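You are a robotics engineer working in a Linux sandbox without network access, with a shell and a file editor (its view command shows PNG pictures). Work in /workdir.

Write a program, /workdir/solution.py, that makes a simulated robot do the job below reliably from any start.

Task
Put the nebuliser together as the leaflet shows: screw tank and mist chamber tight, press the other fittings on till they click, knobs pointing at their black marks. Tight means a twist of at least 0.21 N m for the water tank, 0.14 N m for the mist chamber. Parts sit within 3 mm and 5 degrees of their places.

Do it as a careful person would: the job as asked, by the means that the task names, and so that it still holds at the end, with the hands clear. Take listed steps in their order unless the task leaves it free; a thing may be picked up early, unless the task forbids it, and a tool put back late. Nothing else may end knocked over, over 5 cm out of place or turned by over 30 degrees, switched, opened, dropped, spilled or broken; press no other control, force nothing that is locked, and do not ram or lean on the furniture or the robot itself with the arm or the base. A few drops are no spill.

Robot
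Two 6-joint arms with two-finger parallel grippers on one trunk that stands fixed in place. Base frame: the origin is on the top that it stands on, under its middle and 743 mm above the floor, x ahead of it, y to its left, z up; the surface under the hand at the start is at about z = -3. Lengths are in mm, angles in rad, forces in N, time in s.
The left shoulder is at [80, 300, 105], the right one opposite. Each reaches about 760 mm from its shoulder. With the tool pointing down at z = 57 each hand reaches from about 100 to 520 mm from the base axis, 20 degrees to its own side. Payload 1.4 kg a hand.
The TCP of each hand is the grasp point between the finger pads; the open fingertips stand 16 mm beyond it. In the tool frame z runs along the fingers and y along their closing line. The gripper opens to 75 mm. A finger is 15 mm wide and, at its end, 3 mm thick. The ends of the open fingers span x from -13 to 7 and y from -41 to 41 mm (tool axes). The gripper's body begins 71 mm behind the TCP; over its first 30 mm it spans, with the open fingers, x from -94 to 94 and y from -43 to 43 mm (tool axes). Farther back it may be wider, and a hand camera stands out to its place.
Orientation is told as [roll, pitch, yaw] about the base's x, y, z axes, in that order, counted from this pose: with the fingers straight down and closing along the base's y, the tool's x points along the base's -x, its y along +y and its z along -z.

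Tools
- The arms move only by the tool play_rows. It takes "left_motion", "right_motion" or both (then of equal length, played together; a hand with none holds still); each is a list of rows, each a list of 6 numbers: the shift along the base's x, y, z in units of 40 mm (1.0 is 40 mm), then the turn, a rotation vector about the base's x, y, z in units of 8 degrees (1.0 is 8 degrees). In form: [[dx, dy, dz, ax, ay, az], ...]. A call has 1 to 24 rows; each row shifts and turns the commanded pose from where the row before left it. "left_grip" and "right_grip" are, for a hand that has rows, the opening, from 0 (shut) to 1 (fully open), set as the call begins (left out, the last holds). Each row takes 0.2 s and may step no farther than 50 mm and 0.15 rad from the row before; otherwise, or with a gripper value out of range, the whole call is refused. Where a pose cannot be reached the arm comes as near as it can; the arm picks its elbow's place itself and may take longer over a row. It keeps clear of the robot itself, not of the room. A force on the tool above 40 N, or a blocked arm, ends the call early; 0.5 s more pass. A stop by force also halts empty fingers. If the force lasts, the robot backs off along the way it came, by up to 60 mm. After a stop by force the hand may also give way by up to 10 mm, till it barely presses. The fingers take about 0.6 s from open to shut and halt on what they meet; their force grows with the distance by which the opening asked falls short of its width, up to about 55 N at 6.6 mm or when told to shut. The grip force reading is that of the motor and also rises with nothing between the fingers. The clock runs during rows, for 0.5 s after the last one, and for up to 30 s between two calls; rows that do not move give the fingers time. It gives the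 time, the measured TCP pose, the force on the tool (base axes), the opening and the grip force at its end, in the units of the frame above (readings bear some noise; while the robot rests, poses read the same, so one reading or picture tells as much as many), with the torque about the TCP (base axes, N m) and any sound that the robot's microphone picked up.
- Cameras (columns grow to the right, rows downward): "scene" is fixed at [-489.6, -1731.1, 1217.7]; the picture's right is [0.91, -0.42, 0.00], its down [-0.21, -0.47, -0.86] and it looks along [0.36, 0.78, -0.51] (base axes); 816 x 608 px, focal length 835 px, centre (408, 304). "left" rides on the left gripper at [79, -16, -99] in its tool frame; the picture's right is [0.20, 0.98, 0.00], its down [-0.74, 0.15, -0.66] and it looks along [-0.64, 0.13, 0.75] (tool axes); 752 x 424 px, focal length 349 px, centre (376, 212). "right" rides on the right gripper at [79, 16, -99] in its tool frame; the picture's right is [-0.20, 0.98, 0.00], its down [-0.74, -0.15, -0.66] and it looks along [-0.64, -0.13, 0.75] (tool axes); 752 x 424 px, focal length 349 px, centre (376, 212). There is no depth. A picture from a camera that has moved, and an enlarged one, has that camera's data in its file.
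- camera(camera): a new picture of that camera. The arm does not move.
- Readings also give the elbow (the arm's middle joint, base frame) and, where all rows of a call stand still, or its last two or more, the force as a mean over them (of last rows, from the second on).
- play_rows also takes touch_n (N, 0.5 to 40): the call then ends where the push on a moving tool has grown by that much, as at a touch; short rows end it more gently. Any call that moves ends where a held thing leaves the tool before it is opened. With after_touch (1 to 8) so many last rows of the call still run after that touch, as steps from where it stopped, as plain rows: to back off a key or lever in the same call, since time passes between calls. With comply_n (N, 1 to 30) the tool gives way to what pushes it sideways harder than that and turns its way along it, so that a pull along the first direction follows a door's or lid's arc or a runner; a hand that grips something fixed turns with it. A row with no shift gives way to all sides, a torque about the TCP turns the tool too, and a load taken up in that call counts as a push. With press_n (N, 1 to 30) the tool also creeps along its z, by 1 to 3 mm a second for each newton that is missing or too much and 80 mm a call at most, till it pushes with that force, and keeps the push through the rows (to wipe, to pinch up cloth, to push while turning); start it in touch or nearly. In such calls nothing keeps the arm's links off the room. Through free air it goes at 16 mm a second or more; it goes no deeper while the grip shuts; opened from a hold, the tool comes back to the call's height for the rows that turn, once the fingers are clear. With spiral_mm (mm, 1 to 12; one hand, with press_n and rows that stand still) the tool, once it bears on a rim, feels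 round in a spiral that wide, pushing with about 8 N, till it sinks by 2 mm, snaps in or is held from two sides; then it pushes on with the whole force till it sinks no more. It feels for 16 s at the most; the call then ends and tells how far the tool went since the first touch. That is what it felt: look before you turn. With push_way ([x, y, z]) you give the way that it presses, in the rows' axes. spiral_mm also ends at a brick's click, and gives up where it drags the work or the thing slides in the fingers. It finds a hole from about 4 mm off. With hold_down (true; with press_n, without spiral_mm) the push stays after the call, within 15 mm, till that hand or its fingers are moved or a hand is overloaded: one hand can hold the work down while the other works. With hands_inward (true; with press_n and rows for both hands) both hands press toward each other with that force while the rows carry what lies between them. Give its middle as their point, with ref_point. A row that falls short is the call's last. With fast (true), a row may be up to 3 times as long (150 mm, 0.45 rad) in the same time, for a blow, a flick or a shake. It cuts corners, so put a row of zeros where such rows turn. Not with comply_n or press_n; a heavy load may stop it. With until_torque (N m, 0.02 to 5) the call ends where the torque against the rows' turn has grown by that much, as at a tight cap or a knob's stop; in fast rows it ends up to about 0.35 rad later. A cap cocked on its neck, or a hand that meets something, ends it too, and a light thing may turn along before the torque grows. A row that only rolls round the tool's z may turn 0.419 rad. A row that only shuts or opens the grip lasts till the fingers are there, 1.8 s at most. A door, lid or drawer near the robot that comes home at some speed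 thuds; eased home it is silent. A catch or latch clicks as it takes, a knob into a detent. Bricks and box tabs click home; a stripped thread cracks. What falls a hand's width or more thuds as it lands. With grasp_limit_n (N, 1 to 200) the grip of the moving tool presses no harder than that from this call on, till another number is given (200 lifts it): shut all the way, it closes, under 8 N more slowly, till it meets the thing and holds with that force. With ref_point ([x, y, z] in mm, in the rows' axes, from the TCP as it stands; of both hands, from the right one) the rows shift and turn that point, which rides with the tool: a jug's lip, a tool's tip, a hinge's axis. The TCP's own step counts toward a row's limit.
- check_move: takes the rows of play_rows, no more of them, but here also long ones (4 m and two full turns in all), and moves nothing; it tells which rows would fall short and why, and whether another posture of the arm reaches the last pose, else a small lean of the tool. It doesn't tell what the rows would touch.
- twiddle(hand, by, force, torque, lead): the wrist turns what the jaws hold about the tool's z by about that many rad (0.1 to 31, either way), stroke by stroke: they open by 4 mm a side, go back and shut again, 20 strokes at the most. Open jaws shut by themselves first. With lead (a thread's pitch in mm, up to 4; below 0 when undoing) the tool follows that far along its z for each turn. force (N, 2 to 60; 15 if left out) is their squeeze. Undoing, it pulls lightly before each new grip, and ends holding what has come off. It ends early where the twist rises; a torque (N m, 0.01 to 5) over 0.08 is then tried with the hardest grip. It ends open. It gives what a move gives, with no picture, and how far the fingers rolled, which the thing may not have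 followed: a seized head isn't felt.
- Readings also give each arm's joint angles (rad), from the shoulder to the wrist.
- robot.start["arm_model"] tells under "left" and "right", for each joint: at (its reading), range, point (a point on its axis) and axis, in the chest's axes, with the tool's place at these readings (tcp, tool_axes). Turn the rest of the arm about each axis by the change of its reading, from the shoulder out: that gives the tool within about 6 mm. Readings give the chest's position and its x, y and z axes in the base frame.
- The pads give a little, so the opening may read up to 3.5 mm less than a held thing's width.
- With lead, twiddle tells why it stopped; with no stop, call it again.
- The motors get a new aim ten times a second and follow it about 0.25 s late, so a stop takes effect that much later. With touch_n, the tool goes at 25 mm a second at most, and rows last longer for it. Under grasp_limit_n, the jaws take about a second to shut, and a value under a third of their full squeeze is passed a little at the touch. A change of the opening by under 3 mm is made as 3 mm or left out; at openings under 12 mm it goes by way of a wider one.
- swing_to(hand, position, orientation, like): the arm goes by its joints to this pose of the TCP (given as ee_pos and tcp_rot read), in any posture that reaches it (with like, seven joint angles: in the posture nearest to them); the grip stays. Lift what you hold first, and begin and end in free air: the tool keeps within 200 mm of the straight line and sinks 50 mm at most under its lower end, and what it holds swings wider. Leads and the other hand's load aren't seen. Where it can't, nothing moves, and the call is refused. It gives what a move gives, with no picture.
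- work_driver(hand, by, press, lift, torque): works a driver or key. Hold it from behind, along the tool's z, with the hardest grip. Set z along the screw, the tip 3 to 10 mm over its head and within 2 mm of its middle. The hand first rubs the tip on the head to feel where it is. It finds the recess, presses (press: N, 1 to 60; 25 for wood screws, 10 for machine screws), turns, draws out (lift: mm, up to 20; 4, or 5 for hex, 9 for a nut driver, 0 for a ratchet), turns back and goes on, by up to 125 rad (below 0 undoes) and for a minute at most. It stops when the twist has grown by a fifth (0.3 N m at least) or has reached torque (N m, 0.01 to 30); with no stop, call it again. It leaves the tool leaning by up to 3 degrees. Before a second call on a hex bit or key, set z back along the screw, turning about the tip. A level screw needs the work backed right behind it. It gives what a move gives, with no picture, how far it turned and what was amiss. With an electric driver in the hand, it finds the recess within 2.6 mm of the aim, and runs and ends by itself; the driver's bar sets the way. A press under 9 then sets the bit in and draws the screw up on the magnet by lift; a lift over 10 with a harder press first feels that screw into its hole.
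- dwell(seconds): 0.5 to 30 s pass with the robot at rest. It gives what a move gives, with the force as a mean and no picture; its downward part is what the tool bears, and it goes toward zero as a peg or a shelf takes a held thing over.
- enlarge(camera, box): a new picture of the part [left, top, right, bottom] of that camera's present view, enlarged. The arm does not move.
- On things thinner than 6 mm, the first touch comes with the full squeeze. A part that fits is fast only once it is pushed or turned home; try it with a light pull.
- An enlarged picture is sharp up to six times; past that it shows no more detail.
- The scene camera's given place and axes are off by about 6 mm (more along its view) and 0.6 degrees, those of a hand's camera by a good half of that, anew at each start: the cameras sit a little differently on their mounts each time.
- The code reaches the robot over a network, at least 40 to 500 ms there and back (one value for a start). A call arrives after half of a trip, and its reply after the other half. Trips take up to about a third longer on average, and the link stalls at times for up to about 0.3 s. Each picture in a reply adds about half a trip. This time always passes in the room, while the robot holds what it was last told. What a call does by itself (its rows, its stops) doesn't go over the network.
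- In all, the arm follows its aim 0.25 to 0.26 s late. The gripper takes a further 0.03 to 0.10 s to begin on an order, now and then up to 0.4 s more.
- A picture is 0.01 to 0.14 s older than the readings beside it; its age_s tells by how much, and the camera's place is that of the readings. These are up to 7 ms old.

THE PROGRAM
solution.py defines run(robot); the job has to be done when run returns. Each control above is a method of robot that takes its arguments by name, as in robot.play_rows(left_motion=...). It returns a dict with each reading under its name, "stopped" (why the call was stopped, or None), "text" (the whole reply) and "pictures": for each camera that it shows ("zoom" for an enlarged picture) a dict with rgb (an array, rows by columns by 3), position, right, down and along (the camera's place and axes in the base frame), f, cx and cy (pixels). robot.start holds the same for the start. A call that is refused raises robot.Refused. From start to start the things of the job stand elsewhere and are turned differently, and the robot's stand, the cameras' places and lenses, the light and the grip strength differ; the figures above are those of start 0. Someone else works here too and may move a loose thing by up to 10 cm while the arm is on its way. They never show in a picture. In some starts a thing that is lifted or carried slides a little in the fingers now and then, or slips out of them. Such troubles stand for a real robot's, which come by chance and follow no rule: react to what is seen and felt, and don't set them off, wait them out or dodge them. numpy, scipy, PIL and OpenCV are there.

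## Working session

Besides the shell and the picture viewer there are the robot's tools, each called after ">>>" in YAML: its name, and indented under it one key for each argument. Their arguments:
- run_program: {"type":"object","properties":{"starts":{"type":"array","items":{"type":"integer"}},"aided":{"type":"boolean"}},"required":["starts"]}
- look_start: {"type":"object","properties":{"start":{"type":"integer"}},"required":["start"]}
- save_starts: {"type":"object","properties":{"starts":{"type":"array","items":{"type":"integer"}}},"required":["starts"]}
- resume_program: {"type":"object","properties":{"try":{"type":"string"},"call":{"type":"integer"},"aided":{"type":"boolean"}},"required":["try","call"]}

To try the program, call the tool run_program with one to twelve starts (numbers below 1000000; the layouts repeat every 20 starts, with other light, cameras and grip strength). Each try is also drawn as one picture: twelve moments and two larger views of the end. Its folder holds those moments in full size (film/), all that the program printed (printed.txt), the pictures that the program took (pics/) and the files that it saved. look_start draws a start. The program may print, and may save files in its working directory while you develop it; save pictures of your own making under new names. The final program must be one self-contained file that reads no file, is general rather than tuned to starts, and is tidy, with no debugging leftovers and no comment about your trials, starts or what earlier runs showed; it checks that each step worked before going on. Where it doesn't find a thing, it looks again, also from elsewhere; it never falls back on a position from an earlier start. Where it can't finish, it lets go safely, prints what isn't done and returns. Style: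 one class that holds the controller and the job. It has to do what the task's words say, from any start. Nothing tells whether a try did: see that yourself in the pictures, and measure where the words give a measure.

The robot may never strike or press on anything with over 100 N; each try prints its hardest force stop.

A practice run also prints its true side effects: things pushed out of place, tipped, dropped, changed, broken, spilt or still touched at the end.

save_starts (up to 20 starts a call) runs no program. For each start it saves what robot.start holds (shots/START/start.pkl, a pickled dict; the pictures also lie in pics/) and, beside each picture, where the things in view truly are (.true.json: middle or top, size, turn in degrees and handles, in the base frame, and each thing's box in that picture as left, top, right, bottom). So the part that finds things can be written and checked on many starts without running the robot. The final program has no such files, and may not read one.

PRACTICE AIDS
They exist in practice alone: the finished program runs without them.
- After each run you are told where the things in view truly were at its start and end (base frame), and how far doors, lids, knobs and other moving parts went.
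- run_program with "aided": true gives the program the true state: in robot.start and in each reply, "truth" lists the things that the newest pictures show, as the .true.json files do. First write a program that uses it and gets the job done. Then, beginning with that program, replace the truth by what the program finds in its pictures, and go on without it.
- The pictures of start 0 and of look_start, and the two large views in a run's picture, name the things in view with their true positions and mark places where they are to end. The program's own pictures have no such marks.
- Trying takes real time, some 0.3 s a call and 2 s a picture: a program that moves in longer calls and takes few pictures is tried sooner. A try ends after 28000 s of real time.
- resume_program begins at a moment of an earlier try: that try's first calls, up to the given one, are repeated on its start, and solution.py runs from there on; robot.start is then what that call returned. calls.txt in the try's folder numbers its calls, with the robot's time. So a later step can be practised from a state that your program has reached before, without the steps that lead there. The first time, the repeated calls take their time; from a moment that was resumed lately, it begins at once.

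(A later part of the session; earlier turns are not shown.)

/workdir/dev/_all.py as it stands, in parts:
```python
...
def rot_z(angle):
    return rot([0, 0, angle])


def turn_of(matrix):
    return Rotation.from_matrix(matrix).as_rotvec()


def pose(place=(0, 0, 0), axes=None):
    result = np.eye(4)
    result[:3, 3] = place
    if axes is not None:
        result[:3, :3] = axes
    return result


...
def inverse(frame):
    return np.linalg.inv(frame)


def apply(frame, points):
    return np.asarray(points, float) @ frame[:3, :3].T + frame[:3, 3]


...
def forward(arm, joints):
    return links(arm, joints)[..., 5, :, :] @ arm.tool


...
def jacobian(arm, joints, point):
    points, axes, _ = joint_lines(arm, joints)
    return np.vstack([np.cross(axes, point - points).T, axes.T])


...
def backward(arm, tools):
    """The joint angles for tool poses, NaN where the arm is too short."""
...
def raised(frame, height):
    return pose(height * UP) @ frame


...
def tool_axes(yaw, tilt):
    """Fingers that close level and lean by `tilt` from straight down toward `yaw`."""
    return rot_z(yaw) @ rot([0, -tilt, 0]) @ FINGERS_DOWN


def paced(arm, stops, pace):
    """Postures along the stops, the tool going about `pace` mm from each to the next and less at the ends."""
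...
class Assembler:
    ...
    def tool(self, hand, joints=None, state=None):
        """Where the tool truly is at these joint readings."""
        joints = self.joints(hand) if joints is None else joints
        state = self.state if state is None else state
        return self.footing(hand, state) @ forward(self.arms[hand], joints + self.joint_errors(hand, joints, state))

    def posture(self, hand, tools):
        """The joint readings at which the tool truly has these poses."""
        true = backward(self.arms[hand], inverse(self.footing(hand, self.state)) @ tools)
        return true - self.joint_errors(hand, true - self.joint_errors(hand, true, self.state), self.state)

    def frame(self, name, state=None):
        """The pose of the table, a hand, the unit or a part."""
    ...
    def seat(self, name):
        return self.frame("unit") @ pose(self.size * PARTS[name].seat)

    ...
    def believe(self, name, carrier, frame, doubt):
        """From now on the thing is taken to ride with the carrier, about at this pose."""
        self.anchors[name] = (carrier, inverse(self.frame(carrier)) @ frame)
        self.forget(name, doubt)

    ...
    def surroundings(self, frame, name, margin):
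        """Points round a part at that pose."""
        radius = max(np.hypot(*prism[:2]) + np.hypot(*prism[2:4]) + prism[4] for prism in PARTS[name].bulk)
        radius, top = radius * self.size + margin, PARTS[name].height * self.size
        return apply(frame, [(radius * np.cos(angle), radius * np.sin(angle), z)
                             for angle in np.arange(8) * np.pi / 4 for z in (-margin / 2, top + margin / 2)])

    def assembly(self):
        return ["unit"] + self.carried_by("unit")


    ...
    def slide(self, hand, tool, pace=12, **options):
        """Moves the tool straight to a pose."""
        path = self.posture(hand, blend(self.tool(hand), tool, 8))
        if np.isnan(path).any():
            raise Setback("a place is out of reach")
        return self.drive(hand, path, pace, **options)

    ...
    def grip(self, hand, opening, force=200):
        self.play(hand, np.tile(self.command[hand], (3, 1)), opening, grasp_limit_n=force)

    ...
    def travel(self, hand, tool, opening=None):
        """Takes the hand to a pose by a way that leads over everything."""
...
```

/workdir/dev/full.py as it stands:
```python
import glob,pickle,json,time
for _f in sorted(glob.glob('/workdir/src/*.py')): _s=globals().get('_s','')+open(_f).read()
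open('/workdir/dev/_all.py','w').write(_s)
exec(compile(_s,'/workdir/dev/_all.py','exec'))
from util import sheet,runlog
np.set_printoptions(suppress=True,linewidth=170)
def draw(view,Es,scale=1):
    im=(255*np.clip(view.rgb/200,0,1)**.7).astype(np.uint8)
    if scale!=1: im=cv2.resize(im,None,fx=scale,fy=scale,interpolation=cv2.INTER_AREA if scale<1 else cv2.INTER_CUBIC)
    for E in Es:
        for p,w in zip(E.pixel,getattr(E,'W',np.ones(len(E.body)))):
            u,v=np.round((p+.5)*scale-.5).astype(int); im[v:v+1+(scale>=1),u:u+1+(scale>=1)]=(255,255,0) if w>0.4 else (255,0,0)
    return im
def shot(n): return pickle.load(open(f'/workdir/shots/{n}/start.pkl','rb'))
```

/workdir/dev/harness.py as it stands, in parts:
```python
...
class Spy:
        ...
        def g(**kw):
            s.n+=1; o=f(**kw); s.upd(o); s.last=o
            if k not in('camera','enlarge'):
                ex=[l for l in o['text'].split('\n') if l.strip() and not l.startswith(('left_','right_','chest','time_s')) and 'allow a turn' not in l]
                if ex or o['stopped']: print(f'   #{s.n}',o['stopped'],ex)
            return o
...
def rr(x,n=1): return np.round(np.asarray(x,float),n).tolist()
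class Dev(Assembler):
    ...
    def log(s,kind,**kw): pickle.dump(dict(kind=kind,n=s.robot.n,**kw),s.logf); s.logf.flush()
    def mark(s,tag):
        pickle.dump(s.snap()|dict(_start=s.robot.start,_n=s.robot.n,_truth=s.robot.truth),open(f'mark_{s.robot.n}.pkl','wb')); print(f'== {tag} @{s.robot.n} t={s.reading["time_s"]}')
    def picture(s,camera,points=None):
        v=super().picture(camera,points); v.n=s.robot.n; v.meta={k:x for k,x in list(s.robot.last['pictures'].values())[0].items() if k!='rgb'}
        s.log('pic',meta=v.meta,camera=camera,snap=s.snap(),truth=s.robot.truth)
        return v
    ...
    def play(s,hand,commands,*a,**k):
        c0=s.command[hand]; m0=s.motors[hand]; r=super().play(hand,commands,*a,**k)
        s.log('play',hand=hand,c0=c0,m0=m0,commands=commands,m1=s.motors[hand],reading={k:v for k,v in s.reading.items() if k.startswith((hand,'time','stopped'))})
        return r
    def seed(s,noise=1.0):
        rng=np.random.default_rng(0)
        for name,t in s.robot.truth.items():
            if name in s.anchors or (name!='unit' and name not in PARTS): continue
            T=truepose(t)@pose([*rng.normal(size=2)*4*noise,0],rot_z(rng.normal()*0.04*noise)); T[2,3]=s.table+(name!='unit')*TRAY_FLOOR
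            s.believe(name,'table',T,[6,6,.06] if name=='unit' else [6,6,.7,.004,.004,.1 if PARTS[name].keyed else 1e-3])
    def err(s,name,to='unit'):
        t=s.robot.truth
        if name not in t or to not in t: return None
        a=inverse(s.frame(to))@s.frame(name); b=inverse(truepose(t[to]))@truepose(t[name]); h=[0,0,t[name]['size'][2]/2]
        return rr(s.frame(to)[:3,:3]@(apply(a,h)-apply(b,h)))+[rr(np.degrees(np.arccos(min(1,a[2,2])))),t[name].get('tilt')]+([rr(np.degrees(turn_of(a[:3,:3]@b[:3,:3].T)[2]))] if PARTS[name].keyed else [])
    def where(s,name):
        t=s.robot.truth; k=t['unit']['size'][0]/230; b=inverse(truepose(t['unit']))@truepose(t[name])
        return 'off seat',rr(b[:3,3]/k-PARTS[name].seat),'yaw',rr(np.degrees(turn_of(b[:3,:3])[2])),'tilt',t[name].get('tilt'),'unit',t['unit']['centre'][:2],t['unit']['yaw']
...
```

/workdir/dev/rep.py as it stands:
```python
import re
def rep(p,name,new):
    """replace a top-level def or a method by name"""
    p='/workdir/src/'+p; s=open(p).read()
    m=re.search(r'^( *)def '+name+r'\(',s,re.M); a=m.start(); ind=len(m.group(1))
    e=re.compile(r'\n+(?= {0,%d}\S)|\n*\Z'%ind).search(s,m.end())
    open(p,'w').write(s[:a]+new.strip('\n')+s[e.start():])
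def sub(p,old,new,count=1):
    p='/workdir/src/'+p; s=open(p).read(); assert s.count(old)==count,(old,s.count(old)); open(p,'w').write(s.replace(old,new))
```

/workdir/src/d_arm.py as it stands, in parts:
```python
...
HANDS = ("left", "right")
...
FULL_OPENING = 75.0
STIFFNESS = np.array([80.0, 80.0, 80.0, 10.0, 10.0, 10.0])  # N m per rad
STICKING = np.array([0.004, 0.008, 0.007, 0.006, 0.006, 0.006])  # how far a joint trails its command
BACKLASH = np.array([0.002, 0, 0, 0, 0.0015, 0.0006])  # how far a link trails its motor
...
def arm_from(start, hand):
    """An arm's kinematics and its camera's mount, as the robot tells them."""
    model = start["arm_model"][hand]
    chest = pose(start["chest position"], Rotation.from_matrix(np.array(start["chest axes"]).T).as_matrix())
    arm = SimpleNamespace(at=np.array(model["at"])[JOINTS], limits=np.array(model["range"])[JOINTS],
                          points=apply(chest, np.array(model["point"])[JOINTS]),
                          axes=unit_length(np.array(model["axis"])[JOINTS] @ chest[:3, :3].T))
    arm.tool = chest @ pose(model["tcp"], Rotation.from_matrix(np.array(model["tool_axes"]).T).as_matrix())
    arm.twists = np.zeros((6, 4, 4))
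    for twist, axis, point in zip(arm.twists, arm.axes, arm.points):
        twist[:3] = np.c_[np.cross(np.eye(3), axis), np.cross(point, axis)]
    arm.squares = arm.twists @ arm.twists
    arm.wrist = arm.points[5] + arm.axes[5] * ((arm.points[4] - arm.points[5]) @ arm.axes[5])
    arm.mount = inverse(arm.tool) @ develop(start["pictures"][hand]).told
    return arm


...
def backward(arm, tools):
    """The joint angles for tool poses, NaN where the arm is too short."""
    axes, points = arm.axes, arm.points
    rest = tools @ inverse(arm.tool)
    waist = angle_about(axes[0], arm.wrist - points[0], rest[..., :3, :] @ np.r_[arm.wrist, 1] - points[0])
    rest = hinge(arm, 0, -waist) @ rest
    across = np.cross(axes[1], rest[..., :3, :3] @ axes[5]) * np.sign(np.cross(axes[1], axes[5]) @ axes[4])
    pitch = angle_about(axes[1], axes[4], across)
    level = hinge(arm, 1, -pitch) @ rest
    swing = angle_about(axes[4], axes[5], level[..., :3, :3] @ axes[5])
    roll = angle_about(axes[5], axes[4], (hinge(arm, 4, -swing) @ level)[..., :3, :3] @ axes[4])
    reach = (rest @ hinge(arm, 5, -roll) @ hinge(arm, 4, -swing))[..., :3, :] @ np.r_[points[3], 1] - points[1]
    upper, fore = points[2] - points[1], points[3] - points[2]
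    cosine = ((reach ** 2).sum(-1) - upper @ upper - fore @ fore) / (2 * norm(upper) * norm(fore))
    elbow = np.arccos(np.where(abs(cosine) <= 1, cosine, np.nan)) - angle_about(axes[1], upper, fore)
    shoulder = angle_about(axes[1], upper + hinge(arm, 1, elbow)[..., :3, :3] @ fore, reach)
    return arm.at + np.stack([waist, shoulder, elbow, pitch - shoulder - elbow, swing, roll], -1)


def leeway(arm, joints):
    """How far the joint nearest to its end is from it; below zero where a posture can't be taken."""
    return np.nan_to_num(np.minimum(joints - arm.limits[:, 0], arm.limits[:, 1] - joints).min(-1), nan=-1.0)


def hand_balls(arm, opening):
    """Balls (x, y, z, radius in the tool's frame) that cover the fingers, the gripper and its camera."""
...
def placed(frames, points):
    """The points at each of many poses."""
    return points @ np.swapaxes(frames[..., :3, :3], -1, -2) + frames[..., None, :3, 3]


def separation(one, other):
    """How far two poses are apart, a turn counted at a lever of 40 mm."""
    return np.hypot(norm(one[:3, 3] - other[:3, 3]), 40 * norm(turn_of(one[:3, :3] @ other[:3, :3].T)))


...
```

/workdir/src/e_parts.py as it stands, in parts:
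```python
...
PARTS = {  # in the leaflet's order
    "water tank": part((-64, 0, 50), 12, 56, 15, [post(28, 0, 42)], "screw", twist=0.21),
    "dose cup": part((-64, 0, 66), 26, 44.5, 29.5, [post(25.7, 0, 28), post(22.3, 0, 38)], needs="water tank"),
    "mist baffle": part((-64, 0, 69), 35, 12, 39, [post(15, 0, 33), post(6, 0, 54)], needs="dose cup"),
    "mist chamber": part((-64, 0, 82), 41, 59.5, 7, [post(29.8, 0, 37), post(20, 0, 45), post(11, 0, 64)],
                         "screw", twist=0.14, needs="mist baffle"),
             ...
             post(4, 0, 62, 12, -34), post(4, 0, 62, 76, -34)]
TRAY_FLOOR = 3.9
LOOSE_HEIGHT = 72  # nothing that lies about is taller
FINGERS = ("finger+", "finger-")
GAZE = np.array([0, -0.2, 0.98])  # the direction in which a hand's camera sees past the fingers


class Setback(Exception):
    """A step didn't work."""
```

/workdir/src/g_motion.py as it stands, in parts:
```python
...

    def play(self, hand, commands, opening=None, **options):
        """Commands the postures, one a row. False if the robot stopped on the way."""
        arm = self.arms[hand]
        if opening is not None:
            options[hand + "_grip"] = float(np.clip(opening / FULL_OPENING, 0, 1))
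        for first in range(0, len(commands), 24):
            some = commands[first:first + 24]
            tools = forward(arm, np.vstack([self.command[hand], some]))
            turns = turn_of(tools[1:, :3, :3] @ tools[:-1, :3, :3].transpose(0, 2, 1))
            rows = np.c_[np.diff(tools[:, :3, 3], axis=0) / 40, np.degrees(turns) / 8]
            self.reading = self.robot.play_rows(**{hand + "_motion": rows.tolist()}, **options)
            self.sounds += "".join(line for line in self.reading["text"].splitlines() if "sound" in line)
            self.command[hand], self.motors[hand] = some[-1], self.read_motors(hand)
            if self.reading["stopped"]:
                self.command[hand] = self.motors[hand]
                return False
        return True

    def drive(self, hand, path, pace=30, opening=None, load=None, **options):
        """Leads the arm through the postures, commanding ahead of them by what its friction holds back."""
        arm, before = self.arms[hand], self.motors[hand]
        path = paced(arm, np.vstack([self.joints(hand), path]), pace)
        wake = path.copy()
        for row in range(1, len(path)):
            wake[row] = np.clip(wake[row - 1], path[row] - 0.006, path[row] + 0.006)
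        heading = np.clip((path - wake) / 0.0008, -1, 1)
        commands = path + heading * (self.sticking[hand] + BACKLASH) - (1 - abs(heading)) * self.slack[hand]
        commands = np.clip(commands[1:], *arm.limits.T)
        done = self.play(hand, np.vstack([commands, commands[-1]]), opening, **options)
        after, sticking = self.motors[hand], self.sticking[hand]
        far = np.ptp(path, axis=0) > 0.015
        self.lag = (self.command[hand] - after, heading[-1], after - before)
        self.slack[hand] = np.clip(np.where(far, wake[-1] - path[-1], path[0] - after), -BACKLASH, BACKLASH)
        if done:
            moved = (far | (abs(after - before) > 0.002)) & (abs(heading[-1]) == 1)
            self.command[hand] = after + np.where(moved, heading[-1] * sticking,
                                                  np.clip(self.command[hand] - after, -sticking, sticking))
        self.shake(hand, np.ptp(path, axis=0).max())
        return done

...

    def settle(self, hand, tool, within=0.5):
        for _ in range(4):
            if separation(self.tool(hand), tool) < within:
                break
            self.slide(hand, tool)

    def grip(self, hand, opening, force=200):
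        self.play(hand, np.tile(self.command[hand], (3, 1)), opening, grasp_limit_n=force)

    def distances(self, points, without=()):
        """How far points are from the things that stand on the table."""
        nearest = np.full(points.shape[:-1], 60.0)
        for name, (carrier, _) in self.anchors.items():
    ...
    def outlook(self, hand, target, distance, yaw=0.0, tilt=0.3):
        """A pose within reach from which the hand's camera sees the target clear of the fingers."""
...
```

>>> resume_program:
  try: "009_start2"
  call: 15
  aided: true

```text
start 2: the program crashed; ended at 66 s after 48 calls; force stops 0; side effects: none; picture: runs/010_start2/film.png
truly, at the start (base frame, mm): nebuliser unit middle [258.0, 79.0, 33.0], turned 49.0 degrees; dose cup middle [318.0, 302.0, 21.0], turned -103.0 degrees; mist baffle middle [395.0, 350.0, 29.0], turned -103.0 degrees; air filter middle [216.0, -178.0, 15.0], turned -103.0 degrees; water tank middle [471.0, 394.0, 23.0], turned -103.0 degrees; mist chamber middle [347.0, 427.0, 35.0], turned -103.0 degrees; pleated tube middle [444.0, 273.0, 25.0], turned -103.0 degrees; mouthpiece middle [345.0, -142.0, 18.0], turned -103.0 degrees; filter cover middle [241.0, -113.0, 17.0], turned -103.0 degrees; battery pack middle [327.0, -259.0, 27.0], turned -83.0 degrees; timer knob middle [189.0, -243.0, 10.0], turned -78.0 degrees; mist knob middle [257.0, -256.0, 10.0], turned -138.0 degrees; chamber tray middle [394.0, 345.0, 5.0], turned -103.0 degrees; controls tray middle [274.0, -191.0, 3.0], turned -103.0 degrees; nebuliser leaflet middle [576.0, 44.0, 129.0], turned -102.0 degrees
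truly, at the end (base frame, mm): nebuliser unit middle [258.0, 79.0, 33.0], turned 49.0 degrees; dose cup middle [318.0, 302.0, 21.0], turned -103.0 degrees; air filter middle [216.0, -178.0, 15.0], turned -103.0 degrees; water tank middle [471.0, 394.0, 23.0], turned -103.0 degrees; mist chamber middle [347.0, 427.0, 35.0], turned -103.0 degrees; pleated tube middle [444.0, 273.0, 25.0], turned -103.0 degrees; mouthpiece middle [345.0, -142.0, 18.0], turned -103.0 degrees; filter cover middle [241.0, -113.0, 17.0], turned -103.0 degrees; battery pack middle [327.0, -259.0, 27.0], turned -83.0 degrees; timer knob middle [189.0, -243.0, 10.0], turned -78.0 degrees; mist knob middle [257.0, -256.0, 10.0], turned -138.0 degrees; chamber tray middle [394.0, 345.0, 5.0], turned -103.0 degrees; controls tray middle [274.0, -191.0, 3.0], turned -103.0 degrees; nebuliser leaflet middle [576.0, 44.0, 129.0], turned -102.0 degrees
-20 [-22.1, -23.0, 0.9, -21.1, -22.3, -25.0]
-16 [-22.2, -22.5, -0.7, -19.6, -22.1, -27.9]
-12 [-17.0, -22.6, -1.1, -19.3, -21.2, -24.4]
-8 [-18.1, -21.4, -1.0, -19.3, -21.1, -24.7]
-4 [-14.3, -18.1, -0.4, -18.5, -20.2, -22.3]
0 [-13.6, -12.9, 6.4, -17.5, -20.3, -23.0]
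4 [-9.8, -6.7, 7.9, -11.6, -19.3, -22.2]
8 [-0.8, -6.8, 11.0, -12.0, -12.0, -8.4]
12 [3.7, -1.3, 15.6, -4.4, -6.3, -7.1]
w [3.6, -1.2, 15.6, -4.4, -6.3, -7.1]
8 [2.7, -1.7, 15.7, -4.4, -7.0, -7.3]
4 [-1.3, -1.5, 15.6, -5.2, -8.1, -8.0]
0 [-7.4, -1.3, 13.9, -3.6, -8.9, -11.7]
-4 [-9.1, -1.8, 15.0, -4.6, -11.2, -16.6]
-8 [-10.1, -4.7, 11.9, -8.7, -11.1, -15.5]
-12 [-16.3, -11.4, 8.1, -14.7, -19.2, -22.8]
w [-16.1, -11.8, 8.3, -14.7, -19.1, -22.6]
0 [-8.7, -12.8, 9.8, -13.1, -16.3, -17.5]
-12 [-14.2, -13.4, 9.0, -12.8, -19.0, -20.7]
8 [-6.2, -8.8, 10.5, -8.9, -10.3, -14.8]
-12 [-15.0, -12.6, 10.5, -16.6, -19.2, -20.4]
30 [22.0, 9.2, 36.1, 8.9, 11.4, 7.9]
w [22.0, 9.2, 36.1, 8.9, 11.4, 7.9]
Traceback (most recent call last):
  File "solution.py", line 8, in run
    else: A.play(h,np.array([c0+d/1000]*2))
          ~~~~~~^^^^^^^^^^^^^^^^^^^^^^^^^^^
  File "/workdir/dev/harness.py", line 44, in play
    c0=s.command[hand]; m0=s.motors[hand]; r=super().play(hand,commands,*a,**k)
                                             ~~~~~~~~~~~~^^^^^^^^^^^^^^^^^^^^^^
  File "/workdir/dev/_all.py", line 880, in play
    self.reading = self.robot.play_rows(**{hand + "_motion": rows.tolist()}, **options)
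                   ~~~~~~~~~~~~~~~~~~~~^^^^^^^^^^^^^^^^^^^^^^^^^^^^^^^^^^^^^^^^^^^^^^^^
  File "/workdir/dev/harness.py", line 11, in g
    s.n+=1; o=f(**kw); s.upd(o); s.last=o
              ~^^^^^^
Refused: row 1 steps farther than a row can; nothing moved
```

```bash
cd /workdir && cat > solution.py <<'E'
import sys; sys.path.insert(0,'/workdir/dev')
from harness import *
def run(robot):
    A=Dev(robot,'/workdir/runs/009_start2/mark_15.pkl'); h='left'
    def test(tag,rows,n,**kw):
        P=[];Q=[]
        for i in range(n):
            o=robot.play_rows(left_motion=[[0,0,z/40,0,0,0] for z in rows],**kw); P.append(o['left_ee_pos']+[1000*x for x in o['left_tcp_rot']]); Q.append(o.get('left_mean force',o['left_force'])+o['left_torque'])
        P=np.array(P)-np.outer(np.arange(n),[0,0,sum(rows),0,0,0]); P-=P[0]
        print(tag,'sd',rr(P.std(0),2),'F',rr(np.std(Q,0),2)); print('   ',rr(P[:,:3].T))
    test('zero',[0,0,0],8)
    test('tiny',[0.05,0,0],8)
    test('1mm',[1,0,0],12)
    test('3x1mm',[1,1,1,0,0],12)
    test('down touch',[-1,-1,-1],12,touch_n=20)
    test('updown',[5,5,-5,-5,0,0],8)
    test('updown slow',[5,5]+[-1]*10+[0,0],8)
E
```

```text
(no output)
```

>>> resume_program:
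  try: "009_start2"
  call: 15

```text
start 2: the program ran to its end; ended at 141 s after 68 calls; force stops 0; side effects: none; picture: runs/011_start2/film.png
truly, at the start (base frame, mm): nebuliser unit middle [258.0, 79.0, 33.0], turned 49.0 degrees; dose cup middle [318.0, 302.0, 21.0], turned -103.0 degrees; mist baffle middle [395.0, 350.0, 29.0], turned -103.0 degrees; air filter middle [216.0, -178.0, 15.0], turned -103.0 degrees; water tank middle [471.0, 394.0, 23.0], turned -103.0 degrees; mist chamber middle [347.0, 427.0, 35.0], turned -103.0 degrees; pleated tube middle [444.0, 273.0, 25.0], turned -103.0 degrees; mouthpiece middle [345.0, -142.0, 18.0], turned -103.0 degrees; filter cover middle [241.0, -113.0, 17.0], turned -103.0 degrees; battery pack middle [327.0, -259.0, 27.0], turned -83.0 degrees; timer knob middle [189.0, -243.0, 10.0], turned -78.0 degrees; mist knob middle [257.0, -256.0, 10.0], turned -138.0 degrees; chamber tray middle [394.0, 345.0, 5.0], turned -103.0 degrees; controls tray middle [274.0, -191.0, 3.0], turned -103.0 degrees; nebuliser leaflet middle [576.0, 44.0, 129.0], turned -102.0 degrees
truly, at the end (base frame, mm): nebuliser unit middle [258.0, 79.0, 33.0], turned 49.0 degrees; dose cup middle [318.0, 302.0, 21.0], turned -103.0 degrees; air filter middle [216.0, -178.0, 15.0], turned -103.0 degrees; water tank middle [471.0, 394.0, 23.0], turned -103.0 degrees; mist chamber middle [347.0, 427.0, 35.0], turned -103.0 degrees; pleated tube middle [444.0, 273.0, 25.0], turned -103.0 degrees; mouthpiece middle [345.0, -142.0, 18.0], turned -103.0 degrees; filter cover middle [241.0, -113.0, 17.0], turned -103.0 degrees; battery pack middle [327.0, -259.0, 27.0], turned -83.0 degrees; timer knob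 middle [189.0, -243.0, 10.0], turned -78.0 degrees; mist knob middle [257.0, -256.0, 10.0], turned -138.0 degrees; chamber tray middle [394.0, 345.0, 5.0], turned -103.0 degrees; controls tray middle [274.0, -191.0, 3.0], turned -103.0 degrees; nebuliser leaflet middle [576.0, 44.0, 129.0], turned -102.0 degrees
zero sd [0.0, 0.0, 0.0, 0.0, 0.0, 0.0] F [0.13, 0.15, 0.16, 0.02, 0.02, 0.02]
    [[0.0, 0.0, 0.0, 0.0, 0.0, 0.0, 0.0, 0.0], [0.0, 0.0, 0.0, 0.0, 0.0, 0.0, 0.0, 0.0], [0.0, 0.0, 0.0, 0.0, 0.0, 0.0, 0.0, 0.0]]
tiny sd [0.24, 0.19, 0.2, 0.48, 0.0, 0.0] F [0.35, 0.24, 0.21, 0.02, 0.02, 0.01]
    [[0.0, 0.0, 0.0, 0.0, 0.0, 0.5, 0.5, 0.5], [0.0, 0.0, 0.0, 0.0, 0.0, 0.4, 0.4, 0.4], [0.0, -0.0, -0.1, -0.2, -0.3, -0.5, -0.5, -0.5]]
1mm sd [0.28, 0.18, 1.19, 1.32, 0.76, 1.28] F [0.71, 0.25, 1.18, 0.02, 0.04, 0.02]
    [[0.0, 0.0, -0.1, -0.3, -0.8, -0.7, -0.3, -0.6, -0.8, -0.2, -0.4, -0.4], [0.0, 0.0, 0.0, 0.1, 0.4, 0.3, 0.0, 0.4, 0.4, 0.3, 0.4, 0.4], [0.0, -1.0, -2.0, -3.0, -3.6, -3.6, -3.3, -4.1, -4.2, -2.5, -3.0, -2.5]]
3x1mm sd [0.37, 0.2, 0.7, 5.02, 3.49, 4.53] F [0.68, 0.38, 0.41, 0.02, 0.03, 0.03]
    [[0.0, 1.0, 0.5, 0.6, 0.8, 0.4, 0.3, 0.7, 1.3, 0.8, 0.8, 1.3], [0.0, -0.3, -0.1, 0.1, 0.1, 0.0, -0.2, 0.3, 0.0, 0.3, 0.4, 0.2], [0.0, 1.4, 1.1, 0.7, 1.8, 1.1, 0.6, 1.3, 2.0, 2.4, 2.2, 2.0]]
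down touch sd [0.34, 0.25, 0.68, 4.23, 2.75, 2.18] F [1.31, 0.56, 1.02, 0.02, 0.02, 0.02]
    [[0.0, -0.6, -0.1, -0.3, -0.7, -0.4, 0.2, 0.2, 0.3, 0.3, -0.5, -0.1], [0.0, 0.5, 0.1, 0.4, 0.5, 0.6, 0.0, 0.0, 0.1, -0.2, 0.4, 0.3], [0.0, 1.4, 2.6, 1.3, 0.7, 0.9, 1.0, 0.6, 0.7, 0.1, 0.4, 0.2]]
updown sd [0.35, 0.22, 0.42, 1.49, 1.17, 0.87] F [0.41, 0.4, 0.14, 0.02, 0.02, 0.01]
    [[0.0, -0.2, -0.5, -0.7, -0.1, 0.2, -0.7, 0.2], [0.0, 0.3, 0.4, 0.3, -0.1, 0.1, 0.6, 0.0], [0.0, -0.9, -0.3, -0.6, 0.2, 0.3, -0.6, 0.2]]
updown slow sd [0.14, 0.07, 0.27, 0.66, 0.66, 0.0] F [0.21, 0.23, 0.12, 0.02, 0.02, 0.02]
    [[0.0, 0.1, 0.1, 0.1, -0.1, 0.4, 0.0, 0.1], [0.0, 0.0, 0.0, 0.0, 0.1, -0.1, 0.1, 0.1], [0.0, 0.1, -0.5, 0.2, -0.5, 0.1, -0.3, -0.4]]
```

```bash
cd /workdir && cat > solution.py <<'E'
import sys; sys.path.insert(0,'/workdir/dev')
from harness import *
def run(robot):
    A=Dev(robot,'/workdir/runs/009_start2/mark_15.pkl'); h='left'; arm=A.arms[h]
    A.grip(h,0); X=[];Y=[]
    p=apply(A.frame('unit'),A.size*np.array([-25,-35,50])); b=np.arctan2(*(p-arm.points[0])[1::-1])
    for yaw,tilt in ((0,.35),(.9,.5)):
        T=pose(p+[0,0,25],tool_axes(b+yaw,tilt))
        A.travel(h,raised(T,30)); A.slide(h,T)
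        C=forward(arm,A.command[h]); P0=A.tool(h)
        for d in (4,8,12,16,20,24,28,24,20,16,8,0):
            A.play(h,np.array([backward(arm,raised(C,-d))]*4)); o=A.reading
            w=np.r_[o.get(h+'_mean force',o[h+'_force']),np.array(o[h+'_torque'])*1000]; J=jacobian(arm,A.motors[h],np.array(o[h+'_ee_pos']))
            X.append(A.command[h]-A.motors[h]); Y.append(-J.T@w/1000); P=A.tool(h)
            print(d,rr(P[:3,3]-P0[:3,3]),rr(np.degrees(turn_of(P[:3,:3]@P0[:3,:3].T))),'F',rr(w[:3]),'dq',rr(X[-1]*1000,0),'tau',rr(Y[-1],2))
            if o['stopped']: break
        A.slide(h,raised(T,30))
    X=np.array(X);Y=np.array(Y); print([rr(np.polyfit(X[:,j],Y[:,j],1),2) for j in range(6)])
E
```

```text
(no output)
```

>>> resume_program:
  try: "009_start2"
  call: 15

```text
start 2: the program ran to its end; ended at 79 s after 31 calls; force stops 0; side effects: none; picture: runs/012_start2/film.png
truly, at the start (base frame, mm): nebuliser unit middle [258.0, 79.0, 33.0], turned 49.0 degrees; dose cup middle [318.0, 302.0, 21.0], turned -103.0 degrees; mist baffle middle [395.0, 350.0, 29.0], turned -103.0 degrees; air filter middle [216.0, -178.0, 15.0], turned -103.0 degrees; water tank middle [471.0, 394.0, 23.0], turned -103.0 degrees; mist chamber middle [347.0, 427.0, 35.0], turned -103.0 degrees; pleated tube middle [444.0, 273.0, 25.0], turned -103.0 degrees; mouthpiece middle [345.0, -142.0, 18.0], turned -103.0 degrees; filter cover middle [241.0, -113.0, 17.0], turned -103.0 degrees; battery pack middle [327.0, -259.0, 27.0], turned -83.0 degrees; timer knob middle [189.0, -243.0, 10.0], turned -78.0 degrees; mist knob middle [257.0, -256.0, 10.0], turned -138.0 degrees; chamber tray middle [394.0, 345.0, 5.0], turned -103.0 degrees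; controls tray middle [274.0, -191.0, 3.0], turned -103.0 degrees; nebuliser leaflet middle [576.0, 44.0, 129.0], turned -102.0 degrees
truly, at the end (base frame, mm): nebuliser unit middle [258.0, 79.0, 33.0], turned 49.0 degrees; dose cup middle [318.0, 302.0, 21.0], turned -103.0 degrees; air filter middle [216.0, -178.0, 15.0], turned -103.0 degrees; water tank middle [471.0, 394.0, 23.0], turned -103.0 degrees; mouthpiece middle [345.0, -142.0, 18.0], turned -103.0 degrees; filter cover middle [241.0, -113.0, 17.0], turned -103.0 degrees; battery pack middle [327.0, -259.0, 27.0], turned -83.0 degrees; timer knob middle [189.0, -243.0, 10.0], turned -78.0 degrees; mist knob middle [257.0, -256.0, 10.0], turned -138.0 degrees; controls tray middle [274.0, -191.0, 3.0], turned -103.0 degrees; nebuliser leaflet middle [576.0, 44.0, 129.0], turned -102.0 degrees; chamber tray middle [394.0, 345.0, 5.0], turned -103.0 degrees
.38, 4.74, 0.61, 0.04, 0.07]
24 [-0.5, 0.0, -9.2] [-0.4, -0.4, 0.1] F [-0.1, 1.6, 13.1] dq [2.0, 34.0, 36.0, -51.0, 5.0, 3.0] tau [0.22, 3.9, 3.15, 0.03, -0.05, 0.08]
20 [-0.5, 0.1, -9.0] [-0.4, -0.4, 0.1] F [-1.1, 2.2, 10.1] dq [3.0, 30.0, 25.0, -36.0, 5.0, 3.0] tau [0.09, 2.99, 2.05, -0.28, -0.02, 0.09]
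16 [-0.5, 0.2, -8.9] [-0.4, -0.4, 0.1] F [-0.9, 1.7, 8.0] dq [3.0, 26.0, 13.0, -21.0, 5.0, 3.0] tau [0.1, 2.32, 1.58, -0.27, -0.01, 0.02]
8 [-0.5, 0.3, -8.6] [-0.4, -0.4, 0.1] F [-2.3, 3.8, 1.4] dq [3.0, 19.0, -10.0, 10.0, 5.0, 3.0] tau [0.12, 0.14, -1.04, -1.11, -0.06, 0.08]
0 [-1.2, 1.7, -5.5] [0.2, 0.1, 0.1] F [-2.8, 4.6, -2.2] dq [4.0, 8.0, -15.0, 12.0, 5.0, 4.0] tau [0.14, -0.83, -2.15, -1.3, -0.06, 0.1]
4 [0.4, -0.4, -4.4] [0.1, 0.1, 0.1] F [-0.2, 0.1, 2.8] dq [-4.0, 4.0, 11.0, -9.0, 0.0, 5.0] tau [-0.1, 0.76, 0.62, -0.05, -0.09, 0.1]
8 [0.1, 0.4, -8.6] [0.1, 0.1, 0.1] F [-0.4, -0.7, 2.6] dq [-3.0, 7.0, 7.0, -7.0, 0.0, 6.0] tau [-0.31, 0.76, 0.77, 0.1, 0.05, 0.05]
12 [0.4, -0.4, -11.3] [0.0, 0.0, 0.0] F [-0.4, -1.8, 6.0] dq [-4.0, 8.0, 11.0, -9.0, -1.0, 6.0] tau [-0.44, 2.07, 2.21, 0.66, 0.0, -0.15]
16 [0.5, -0.5, -11.4] [0.0, 0.0, 0.0] F [-0.4, -2.4, 8.5] dq [-4.0, 11.0, 23.0, -25.0, -1.0, 6.0] tau [-0.64, 2.71, 2.91, 0.72, 0.07, -0.09]
20 [0.5, -0.5, -11.5] [0.0, 0.0, 0.0] F [-0.2, -3.2, 10.9] dq [-4.0, 16.0, 34.0, -40.0, -1.0, 6.0] tau [-0.67, 3.65, 3.97, 1.15, 0.09, -0.27]
24 [0.4, -0.5, -11.7] [-0.3, -0.1, 0.0] F [-1.1, -2.3, 13.2] dq [-3.0, 24.0, 40.0, -50.0, 1.0, 5.0] tau [-0.7, 4.3, 4.25, 0.95, 0.05, -0.22]
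28 [0.1, -0.7, -11.9] [-0.6, -0.3, -0.0] F [-2.1, -1.5, 15.1] dq [-5.0, 34.0, 42.0, -57.0, 0.0, 5.0] tau [-0.78, 4.84, 4.43, 0.74, 0.05, -0.22]
24 [0.1, -0.6, -11.7] [-0.6, -0.3, -0.0] F [-1.6, -0.5, 11.4] dq [-5.0, 30.0, 32.0, -42.0, 0.0, 5.0] tau [-0.5, 3.45, 2.99, 0.25, 0.06, -0.04]
20 [0.2, -0.6, -11.6] [-0.5, -0.3, -0.0] F [-2.0, 0.6, 8.7] dq [-4.0, 25.0, 21.0, -26.0, 0.0, 5.0] tau [-0.32, 2.54, 1.87, -0.15, 0.07, -0.01]
16 [0.2, -0.5, -11.5] [-0.5, -0.3, -0.0] F [-2.3, 1.9, 5.4] dq [-4.0, 21.0, 9.0, -10.0, 0.0, 6.0] tau [-0.21, 1.47, 0.58, -0.56, 0.07, 0.11]
8 [0.1, -0.2, -11.2] [-0.5, -0.3, -0.0] F [-2.8, 3.9, -1.5] dq [-4.0, 14.0, -15.0, 20.0, 0.0, 6.0] tau [0.06, -0.69, -1.91, -1.24, 0.06, 0.21]
0 [-0.9, 1.8, -6.9] [0.2, 0.1, -0.0] F [-2.7, 3.5, -2.3] dq [-3.0, 6.0, -19.0, 17.0, -1.0, 7.0] tau [0.04, -0.81, -1.9, -1.08, 0.13, 0.13]
[[70.79, -0.1], [128.35, -0.06], [108.52, -0.06], [-23.45, -0.44], [-12.98, 0.05], [-34.25, 0.18]]
```

```bash
cd /workdir && head -13 runs/012_start2/printed.txt | sed 's/\.0,/,/g'
```

```text
4 [0.2, -0.2, -4.9] [0, 0.1, 0.1] F [-0.1, 1, 2.6] dq [4, 5, 7, -5, 6, 4.0] tau [0.09, 0.73, 0.43, -0.17, -0, 0.09]
8 [-0.1, 0, -8.6] [0, 0.1, 0.1] F [0.6, 0.6, 2.9] dq [4, 7, 7, -6, 6, 4.0] tau [0.23, 0.88, 0.75, 0.05, -0.07, 0.05]
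12 [-0.1, 0, -8.8] [0, 0.1, 0.1] F [2, -1.7, 7.8] dq [4, 11, 18, -21, 6, 4.0] tau [0.09, 2.47, 2.86, 0.78, 0, 0.08]
16 [-0.2, -0.1, -8.9] [0, 0.1, 0.1] F [2.1, -1.5, 10.5] dq [4, 15, 29, -37, 6, 4.0] tau [0.17, 3.55, 3.84, 1.11, -0.04, 0.1]
20 [-0.1, -0.1, -9.0] [-0, 0, 0.1] F [1.5, -1.3, 12.5] dq [3, 20, 38, -49, 5, 3.0] tau [0.06, 4.06, 4.15, 0.97, 0.03, 0.05]
24 [-0.4, -0.1, -9.2] [-0.3, -0.1, 0.1] F [1.1, -0.2, 15.0] dq [3, 30, 42, -58, 6, 3.0] tau [0.13, 4.82, 4.54, 0.81, -0.01, 0.13]
28 [-0.5, 0, -9.3] [-0.4, -0.4, 0.1] F [0.3, 0.7, 17.0] dq [2, 39, 47, -67, 5, 3.0] tau [0.15, 5.38, 4.74, 0.61, 0.04, 0.07]
24 [-0.5, 0, -9.2] [-0.4, -0.4, 0.1] F [-0.1, 1.6, 13.1] dq [2, 34, 36, -51, 5, 3.0] tau [0.22, 3.9, 3.15, 0.03, -0.05, 0.08]
20 [-0.5, 0.1, -9.0] [-0.4, -0.4, 0.1] F [-1.1, 2.2, 10.1] dq [3, 30, 25, -36, 5, 3.0] tau [0.09, 2.99, 2.05, -0.28, -0.02, 0.09]
16 [-0.5, 0.2, -8.9] [-0.4, -0.4, 0.1] F [-0.9, 1.7, 8.0] dq [3, 26, 13, -21, 5, 3.0] tau [0.1, 2.32, 1.58, -0.27, -0.01, 0.02]
8 [-0.5, 0.3, -8.6] [-0.4, -0.4, 0.1] F [-2.3, 3.8, 1.4] dq [3, 19, -10, 10, 5, 3.0] tau [0.12, 0.14, -1.04, -1.11, -0.06, 0.08]
0 [-1.2, 1.7, -5.5] [0.2, 0.1, 0.1] F [-2.8, 4.6, -2.2] dq [4, 8, -15, 12, 5, 4.0] tau [0.14, -0.83, -2.15, -1.3, -0.06, 0.1]
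4 [0.4, -0.4, -4.4] [0.1, 0.1, 0.1] F [-0.2, 0.1, 2.8] dq [-4, 4, 11, -9, 0, 5.0] tau [-0.1, 0.76, 0.62, -0.05, -0.09, 0.1]
```

```bash
cd /workdir/dev
python - <<'E'
from rep import *
sub('d_arm.py','''STIFFNESS = np.array([80.0, 80.0, 80.0, 10.0, 10.0, 10.0])  # N m per rad
STICKING = np.array([0.004, 0.008, 0.007, 0.006, 0.006, 0.006])''','''STICKING = np.array([0.003, 0.007, 0.007, 0.006, 0.006, 0.005])''')
sub('d_arm.py','np.where(abs(cosine) <= 1, cosine, np.nan)','np.where(abs(cosine) <= 0.99, cosine, np.nan)')
sub('d_arm.py','''    arm.twists = np.zeros''','''    arm.limits[2, 0] = 0.5  # the elbow is never stretched out
    arm.twists = np.zeros''')
sub('g_motion.py','heading = np.clip((path - wake) / 0.0008, -1, 1)','heading = np.sign(path - wake) * np.clip(abs(path - wake) / 0.0012 - 0.5, 0, 1)')
sub('g_motion.py','opening=None, load=None,','opening=None,')
rep('g_motion.py','settle','''
    def settle(self, hand, tool, within=0.5):
        """Brings the tool close to a pose. A short run-up, always from the same side, gets past the friction."""
        goal, above = self.posture(hand, np.array([tool, raised(tool, 4)]))
        if np.isnan([goal, above]).any():
            raise Setback("a place is out of reach")
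        run_up = np.where(abs(above - goal) > 0.005, above - goal, np.where(above - goal < -0.001, -0.005, 0.005))
        for _ in range(4):
            if separation(self.tool(hand), tool) < within:
                break
            self.drive(hand, [goal + run_up, goal], 3)
''')
sub('e_parts.py','''TRAY_FLOOR = 3.9
''','''TRAY_FLOOR = 3.9
TIP = 17.4  # from the TCP down to the tips of leaning fingers
YAWS, TILTS = np.radians(np.arange(0, 360, 7.5)), np.radians(np.arange(5, 51, 5))
GRASP_AXES = np.array([[pose(axes=tool_axes(yaw, tilt)) for tilt in TILTS] for yaw in YAWS])
''')
E
cat > ../src/h_job.py <<'E'

    # ------------------------------------------------------------ choosing grasps

    def grasps(self, name):
        """Tool poses in the part's frame, by yaw and tilt, and its width at each yaw (0 where it can't be held)."""
        part = PARTS[name]
        widths = np.full(len(YAWS), part.width * self.size)
        if name == "battery pack":
            widths = self.size * np.select([abs(np.sin(YAWS)) < 0.01, abs(np.cos(YAWS)) < 0.01], [26, 50])
        if name == "mouthpiece":
            widths *= abs(np.cos(YAWS)) < 0.15
        return raised(GRASP_AXES, part.hold * self.size + TIP), widths

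    def withdrawn(self, name, tools):
        """Grasping poses drawn back till the fingertips are above the part."""
        depth = (PARTS[name].height - PARTS[name].hold) * self.size + 8
        result = tools.copy()
        result[..., :3, 3] += depth * tools[..., :3, 2] / tools[..., 2:3, 2]
        return result

    def awkwardness(self, hand, name, frame, gap, lift):
        """For each grasp on the part at this pose: how cramped the arm and the fingers, opened by `gap`, are."""
        arm, (grasps, widths) = self.arms[hand], self.grasps(name)
        tools = frame @ grasps
        stages = np.array([tools, self.withdrawn(name, tools), raised(tools, lift)])
        joints = self.posture(hand, stages)
        slack, room = leeway(arm, joints).min(0), np.zeros(tools.shape[:2])
        for width in np.unique(widths[widths > 0]):
            some = (slack > 0.04) & (widths == width)[:, None]
            balls = hand_balls(arm, min(width + gap, FULL_OPENING))
            points = placed(stages[:, some], balls[:, :3])
            over_rim = np.where(balls[:, 2] < -30, points[..., 2] - self.table - TRAY_RIM, np.inf)
            room[some] = (np.minimum(self.distances(points, [name]), over_rim) - balls[:, 3] + 8 * (balls[:, 2] > 5)).min((0, 2), initial=99)
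        cost = (4 / np.maximum(room, 0.1)) ** 2 + (0.06 / np.maximum(slack, 0.01)) ** 2
        cost += ((TILTS - 0.3) / 0.5) ** 2 + (joints[0, ..., 5] / 2) ** 2
        return np.where((room > 1) & (slack > 0.04), cost, np.inf)

    def plan(self, name):
        """The hand for a part and the tool's poses, against the part, where it is taken and where it is fitted."""
        part, best = PARTS[name], (np.inf, None, None, None)
        grasps, widths = self.grasps(name)
        for hand in HANDS:
            take = self.awkwardness(hand, name, self.frame(name), 20, 60)
            put = self.awkwardness(hand, name, self.seat(name), 10, part.way * self.size + 12)
            total = take[:, None] + put[None] + np.where(np.eye(len(YAWS)) + (not part.keyed), 0, np.inf)[..., None]
            first, second, tilt = np.unravel_index(total.argmin(), total.shape)
            if total.min() < best[0]:
                best = (total.min(), hand, grasps[first, tilt], grasps[second, tilt], widths[first])
        return best

    # ------------------------------------------------------------ the steps

    def look(self, hand, names, points=None):
        return self.fit(self.picture(hand, points), names)

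    def pick(self, hand, name, grasp, width):
        self.travel(hand, self.outlook(hand, apply(self.frame(name), 20 * UP), 220), FULL_OPENING)
        self.look(hand, [name], self.surroundings(self.frame(name), name, 40))
        self.travel(hand, self.withdrawn(name, self.frame(name) @ grasp), min(width + 20, FULL_OPENING))
        self.look(hand, [name], self.surroundings(self.frame(name), name, 15))
        self.slide(hand, self.frame(name) @ grasp)
        self.settle(hand, self.frame(name) @ grasp, 1.2)
        self.grip(hand, 0, 40)
        self.believe(name, hand, self.frame(name), [1.5, 1.5, 1, 0.03, 0.03, 0.05 if PARTS[name].keyed else 1e-3])
        self.slide(hand, raised(self.tool(hand), 40))
        self.look(hand, [name], self.surroundings(self.frame(name), name, 15))

    def tool_for(self, hand, name, frame):
        """The tool's pose that brings the held part to that pose."""
        return frame @ inverse(self.frame(name)) @ self.tool(hand)
E
python - <<'E'
from rep import *
sub('e_parts.py','TRAY_FLOOR = 3.9\n','TRAY_FLOOR, TRAY_RIM = 3.9, 17\n')
E
cat > ../solution.py <<'E'
import sys; sys.path.insert(0,'/workdir/dev')
from harness import *
def rd(A,h): o=A.reading; return 'F',o[h+'_force'],'T',o[h+'_torque'],'w',o[h+'_gripper_width'],o[h+'_grasp_force']
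def bring(A,name):
    t=time.time(); c,h,g,g2,w=A.plan(name); print(name,h,'cost',rr(c,2),'tilt',rr(np.degrees(np.arccos(-g[2,2]))),'w',rr(w),rr(time.time()-t))
    A.pick(h,name,g,w); print(*rd(A,h))
    spin=g2@inverse(g); way=PARTS[name].way*A.size
    A.travel(h,A.tool_for(h,name,raised(A.seat(name)@spin,way+15)))
    for up in (5,5):
        A.look(h,[name]+A.assembly()); print('err',A.err(name),*A.where(name)[:6])
        A.settle(h,A.tool_for(h,name,raised(A.seat(name)@spin,way+up)))
    A.look(h,[name]+A.assembly(),A.surroundings(raised(A.frame(name),-10),name,25)); print('err',A.err(name),*A.where(name)[:6])
    A.mark('over '+name); return h
def run(robot):
    A=Dev(robot,'/workdir/runs/009_start2/mark_15.pkl'); A.arms={h:arm_from(A.robot.start,h) for h in HANDS}; A.sticking={h:STICKING.copy() for h in HANDS}
    name='water tank'; h=bring(A,name)
    A.slide(h,raised(A.tool(h),-22),4); print(*rd(A,h)); A.picture(h); print(*A.where(name))
    A.mark('in')
E
```

```text
(no output)
```

>>> resume_program:
  try: "009_start2"
  call: 15
  aided: true

```text
start 2: the program ran to its end; ended at 71 s after 23 calls; force stops 0; side effects: nb tank is still touched; picture: runs/013_start2/film.png
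truly, at the start (base frame, mm): nebuliser unit middle [258.0, 79.0, 33.0], turned 49.0 degrees; dose cup middle [318.0, 302.0, 21.0], turned -103.0 degrees; mist baffle middle [395.0, 350.0, 29.0], turned -103.0 degrees; air filter middle [216.0, -178.0, 15.0], turned -103.0 degrees; water tank middle [471.0, 394.0, 23.0], turned -103.0 degrees; mist chamber middle [347.0, 427.0, 35.0], turned -103.0 degrees; pleated tube middle [444.0, 273.0, 25.0], turned -103.0 degrees; mouthpiece middle [345.0, -142.0, 18.0], turned -103.0 degrees; filter cover middle [241.0, -113.0, 17.0], turned -103.0 degrees; battery pack middle [327.0, -259.0, 27.0], turned -83.0 degrees; timer knob middle [189.0, -243.0, 10.0], turned -78.0 degrees; mist knob middle [257.0, -256.0, 10.0], turned -138.0 degrees; chamber tray middle [394.0, 345.0, 5.0], turned -103.0 degrees; controls tray middle [274.0, -191.0, 3.0], turned -103.0 degrees; nebuliser leaflet middle [576.0, 44.0, 129.0], turned -102.0 degrees
truly, at the end (base frame, mm): nebuliser unit middle [258.0, 79.0, 33.0], turned 49.0 degrees; mist baffle middle [395.0, 350.0, 29.0], turned -103.0 degrees; air filter middle [216.0, -178.0, 15.0], turned -103.0 degrees; water tank middle [213.0, 27.0, 77.0], turned -174.0 degrees; pleated tube middle [444.0, 273.0, 25.0], turned -103.0 degrees; mouthpiece middle [345.0, -142.0, 18.0], turned -103.0 degrees; filter cover middle [241.0, -113.0, 17.0], turned -103.0 degrees; battery pack middle [327.0, -259.0, 27.0], turned -83.0 degrees; timer knob middle [189.0, -243.0, 10.0], turned -78.0 degrees; mist knob middle [257.0, -256.0, 10.0], turned -138.0 degrees; controls tray middle [274.0, -191.0, 3.0], turned -103.0 degrees; nebuliser leaflet middle [576.0, 44.0, 129.0], turned -102.0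 degrees; chamber tray middle [394.0, 345.0, 5.0], turned -103.0 degrees
water tank left cost 0.2 tilt 20.0 w 60.4 0.2
   fit #17 left ['water tank'] q 0.75 s 1.9
   fit #19 left ['water tank'] q 0.66 s 1.7
   fit #24 left ['water tank'] q 0.65 s 1.0
F [1.8, -0.7, -3.1] T [0.0, -0.05, 0.02] w 59.2 32.5
   fit #26 left ['water tank', 'unit'] q 0.73 s 1.9
err [-0.3, 0.3, 1.6, 1.0, 1] off seat [-1.3, 1.3, 30.1] yaw 137.0 tilt 1
   fit #31 left ['water tank', 'unit'] q 0.72 s 1.9
err [-0.4, 0.2, 0.7, 0.4, 1] off seat [-1.3, -0.1, 16.1] yaw 137.0 tilt 1
   fit #36 left ['water tank', 'unit'] q 0.66 s 1.4
err [-0.9, 0.4, 1.0, 0.1, 0] off seat [0.6, -0.8, 17.0] yaw 138.0 tilt 0
== over water tank @36 t=67.5
F [-0.1, -3.1, 7.7] T [0.22, -0.23, 0.04] w 58.9 32.8
off seat [-0.0, -0.1, 4.0] yaw 137.0 tilt 0 unit [258.0, 79.0] 49.0
== in @38 t=70.3
```

```bash
cd /workdir && python - <<'E'
s=open('solution.py').read()
open('dev/exp.py','w').write(s[:s.index('def run')])
E
cat > solution.py <<'E'
import sys; sys.path.insert(0,'/workdir/dev')
from exp import *
def run(robot):
    A=Dev(robot,'/workdir/runs/013_start2/mark_38.pkl'); h='left'; name='water tank'; arm=A.arms[h]
    def about(a,T): c=A.seat(name)[:3,3]; return pose(c)@pose(axes=rot_z(a))@pose(-c)@T
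    ang=np.radians(np.arange(-150,151,15)); T0=A.tool(h); print(rr(leeway(arm,A.posture(h,np.array([about(a,T0) for a in ang]))),2))
    a=0; tot=0
    for stroke in range(6):
        while a>-1.0:
            a-=np.radians(20); tot+=20; T=about(a,T0); T[2,3]=A.tool(h)[2,3]-5
            A.play(h,paced(arm,np.array([A.command[h],A.posture(h,T)]),30)[1:]); o=A.reading
            print(tot,rr(A.tool(h)[:3,3]-T0[:3,3]),o[h+'_force'],o[h+'_torque'][2],rr(np.degrees(turn_of(A.tool(h)[:3,:3]@T[:3,:3].T)[2])))
            if abs(o[h+'_torque'][2])>0.55: break
        A.picture(h); print(*A.where(name)); A.mark('stroke')
        if abs(o[h+'_torque'][2])>0.55: break
        z=A.tool(h)[2,3]; A.play(h,np.array([A.motors[h]]*2)); A.grip(h,72); T0[2,3]=z
        A.drive(h,A.posture(h,np.array([about(x,T0) for x in np.linspace(a,1.05,10)]))); a=1.05; A.grip(h,0,200)
E
```

```text
(no output)
```

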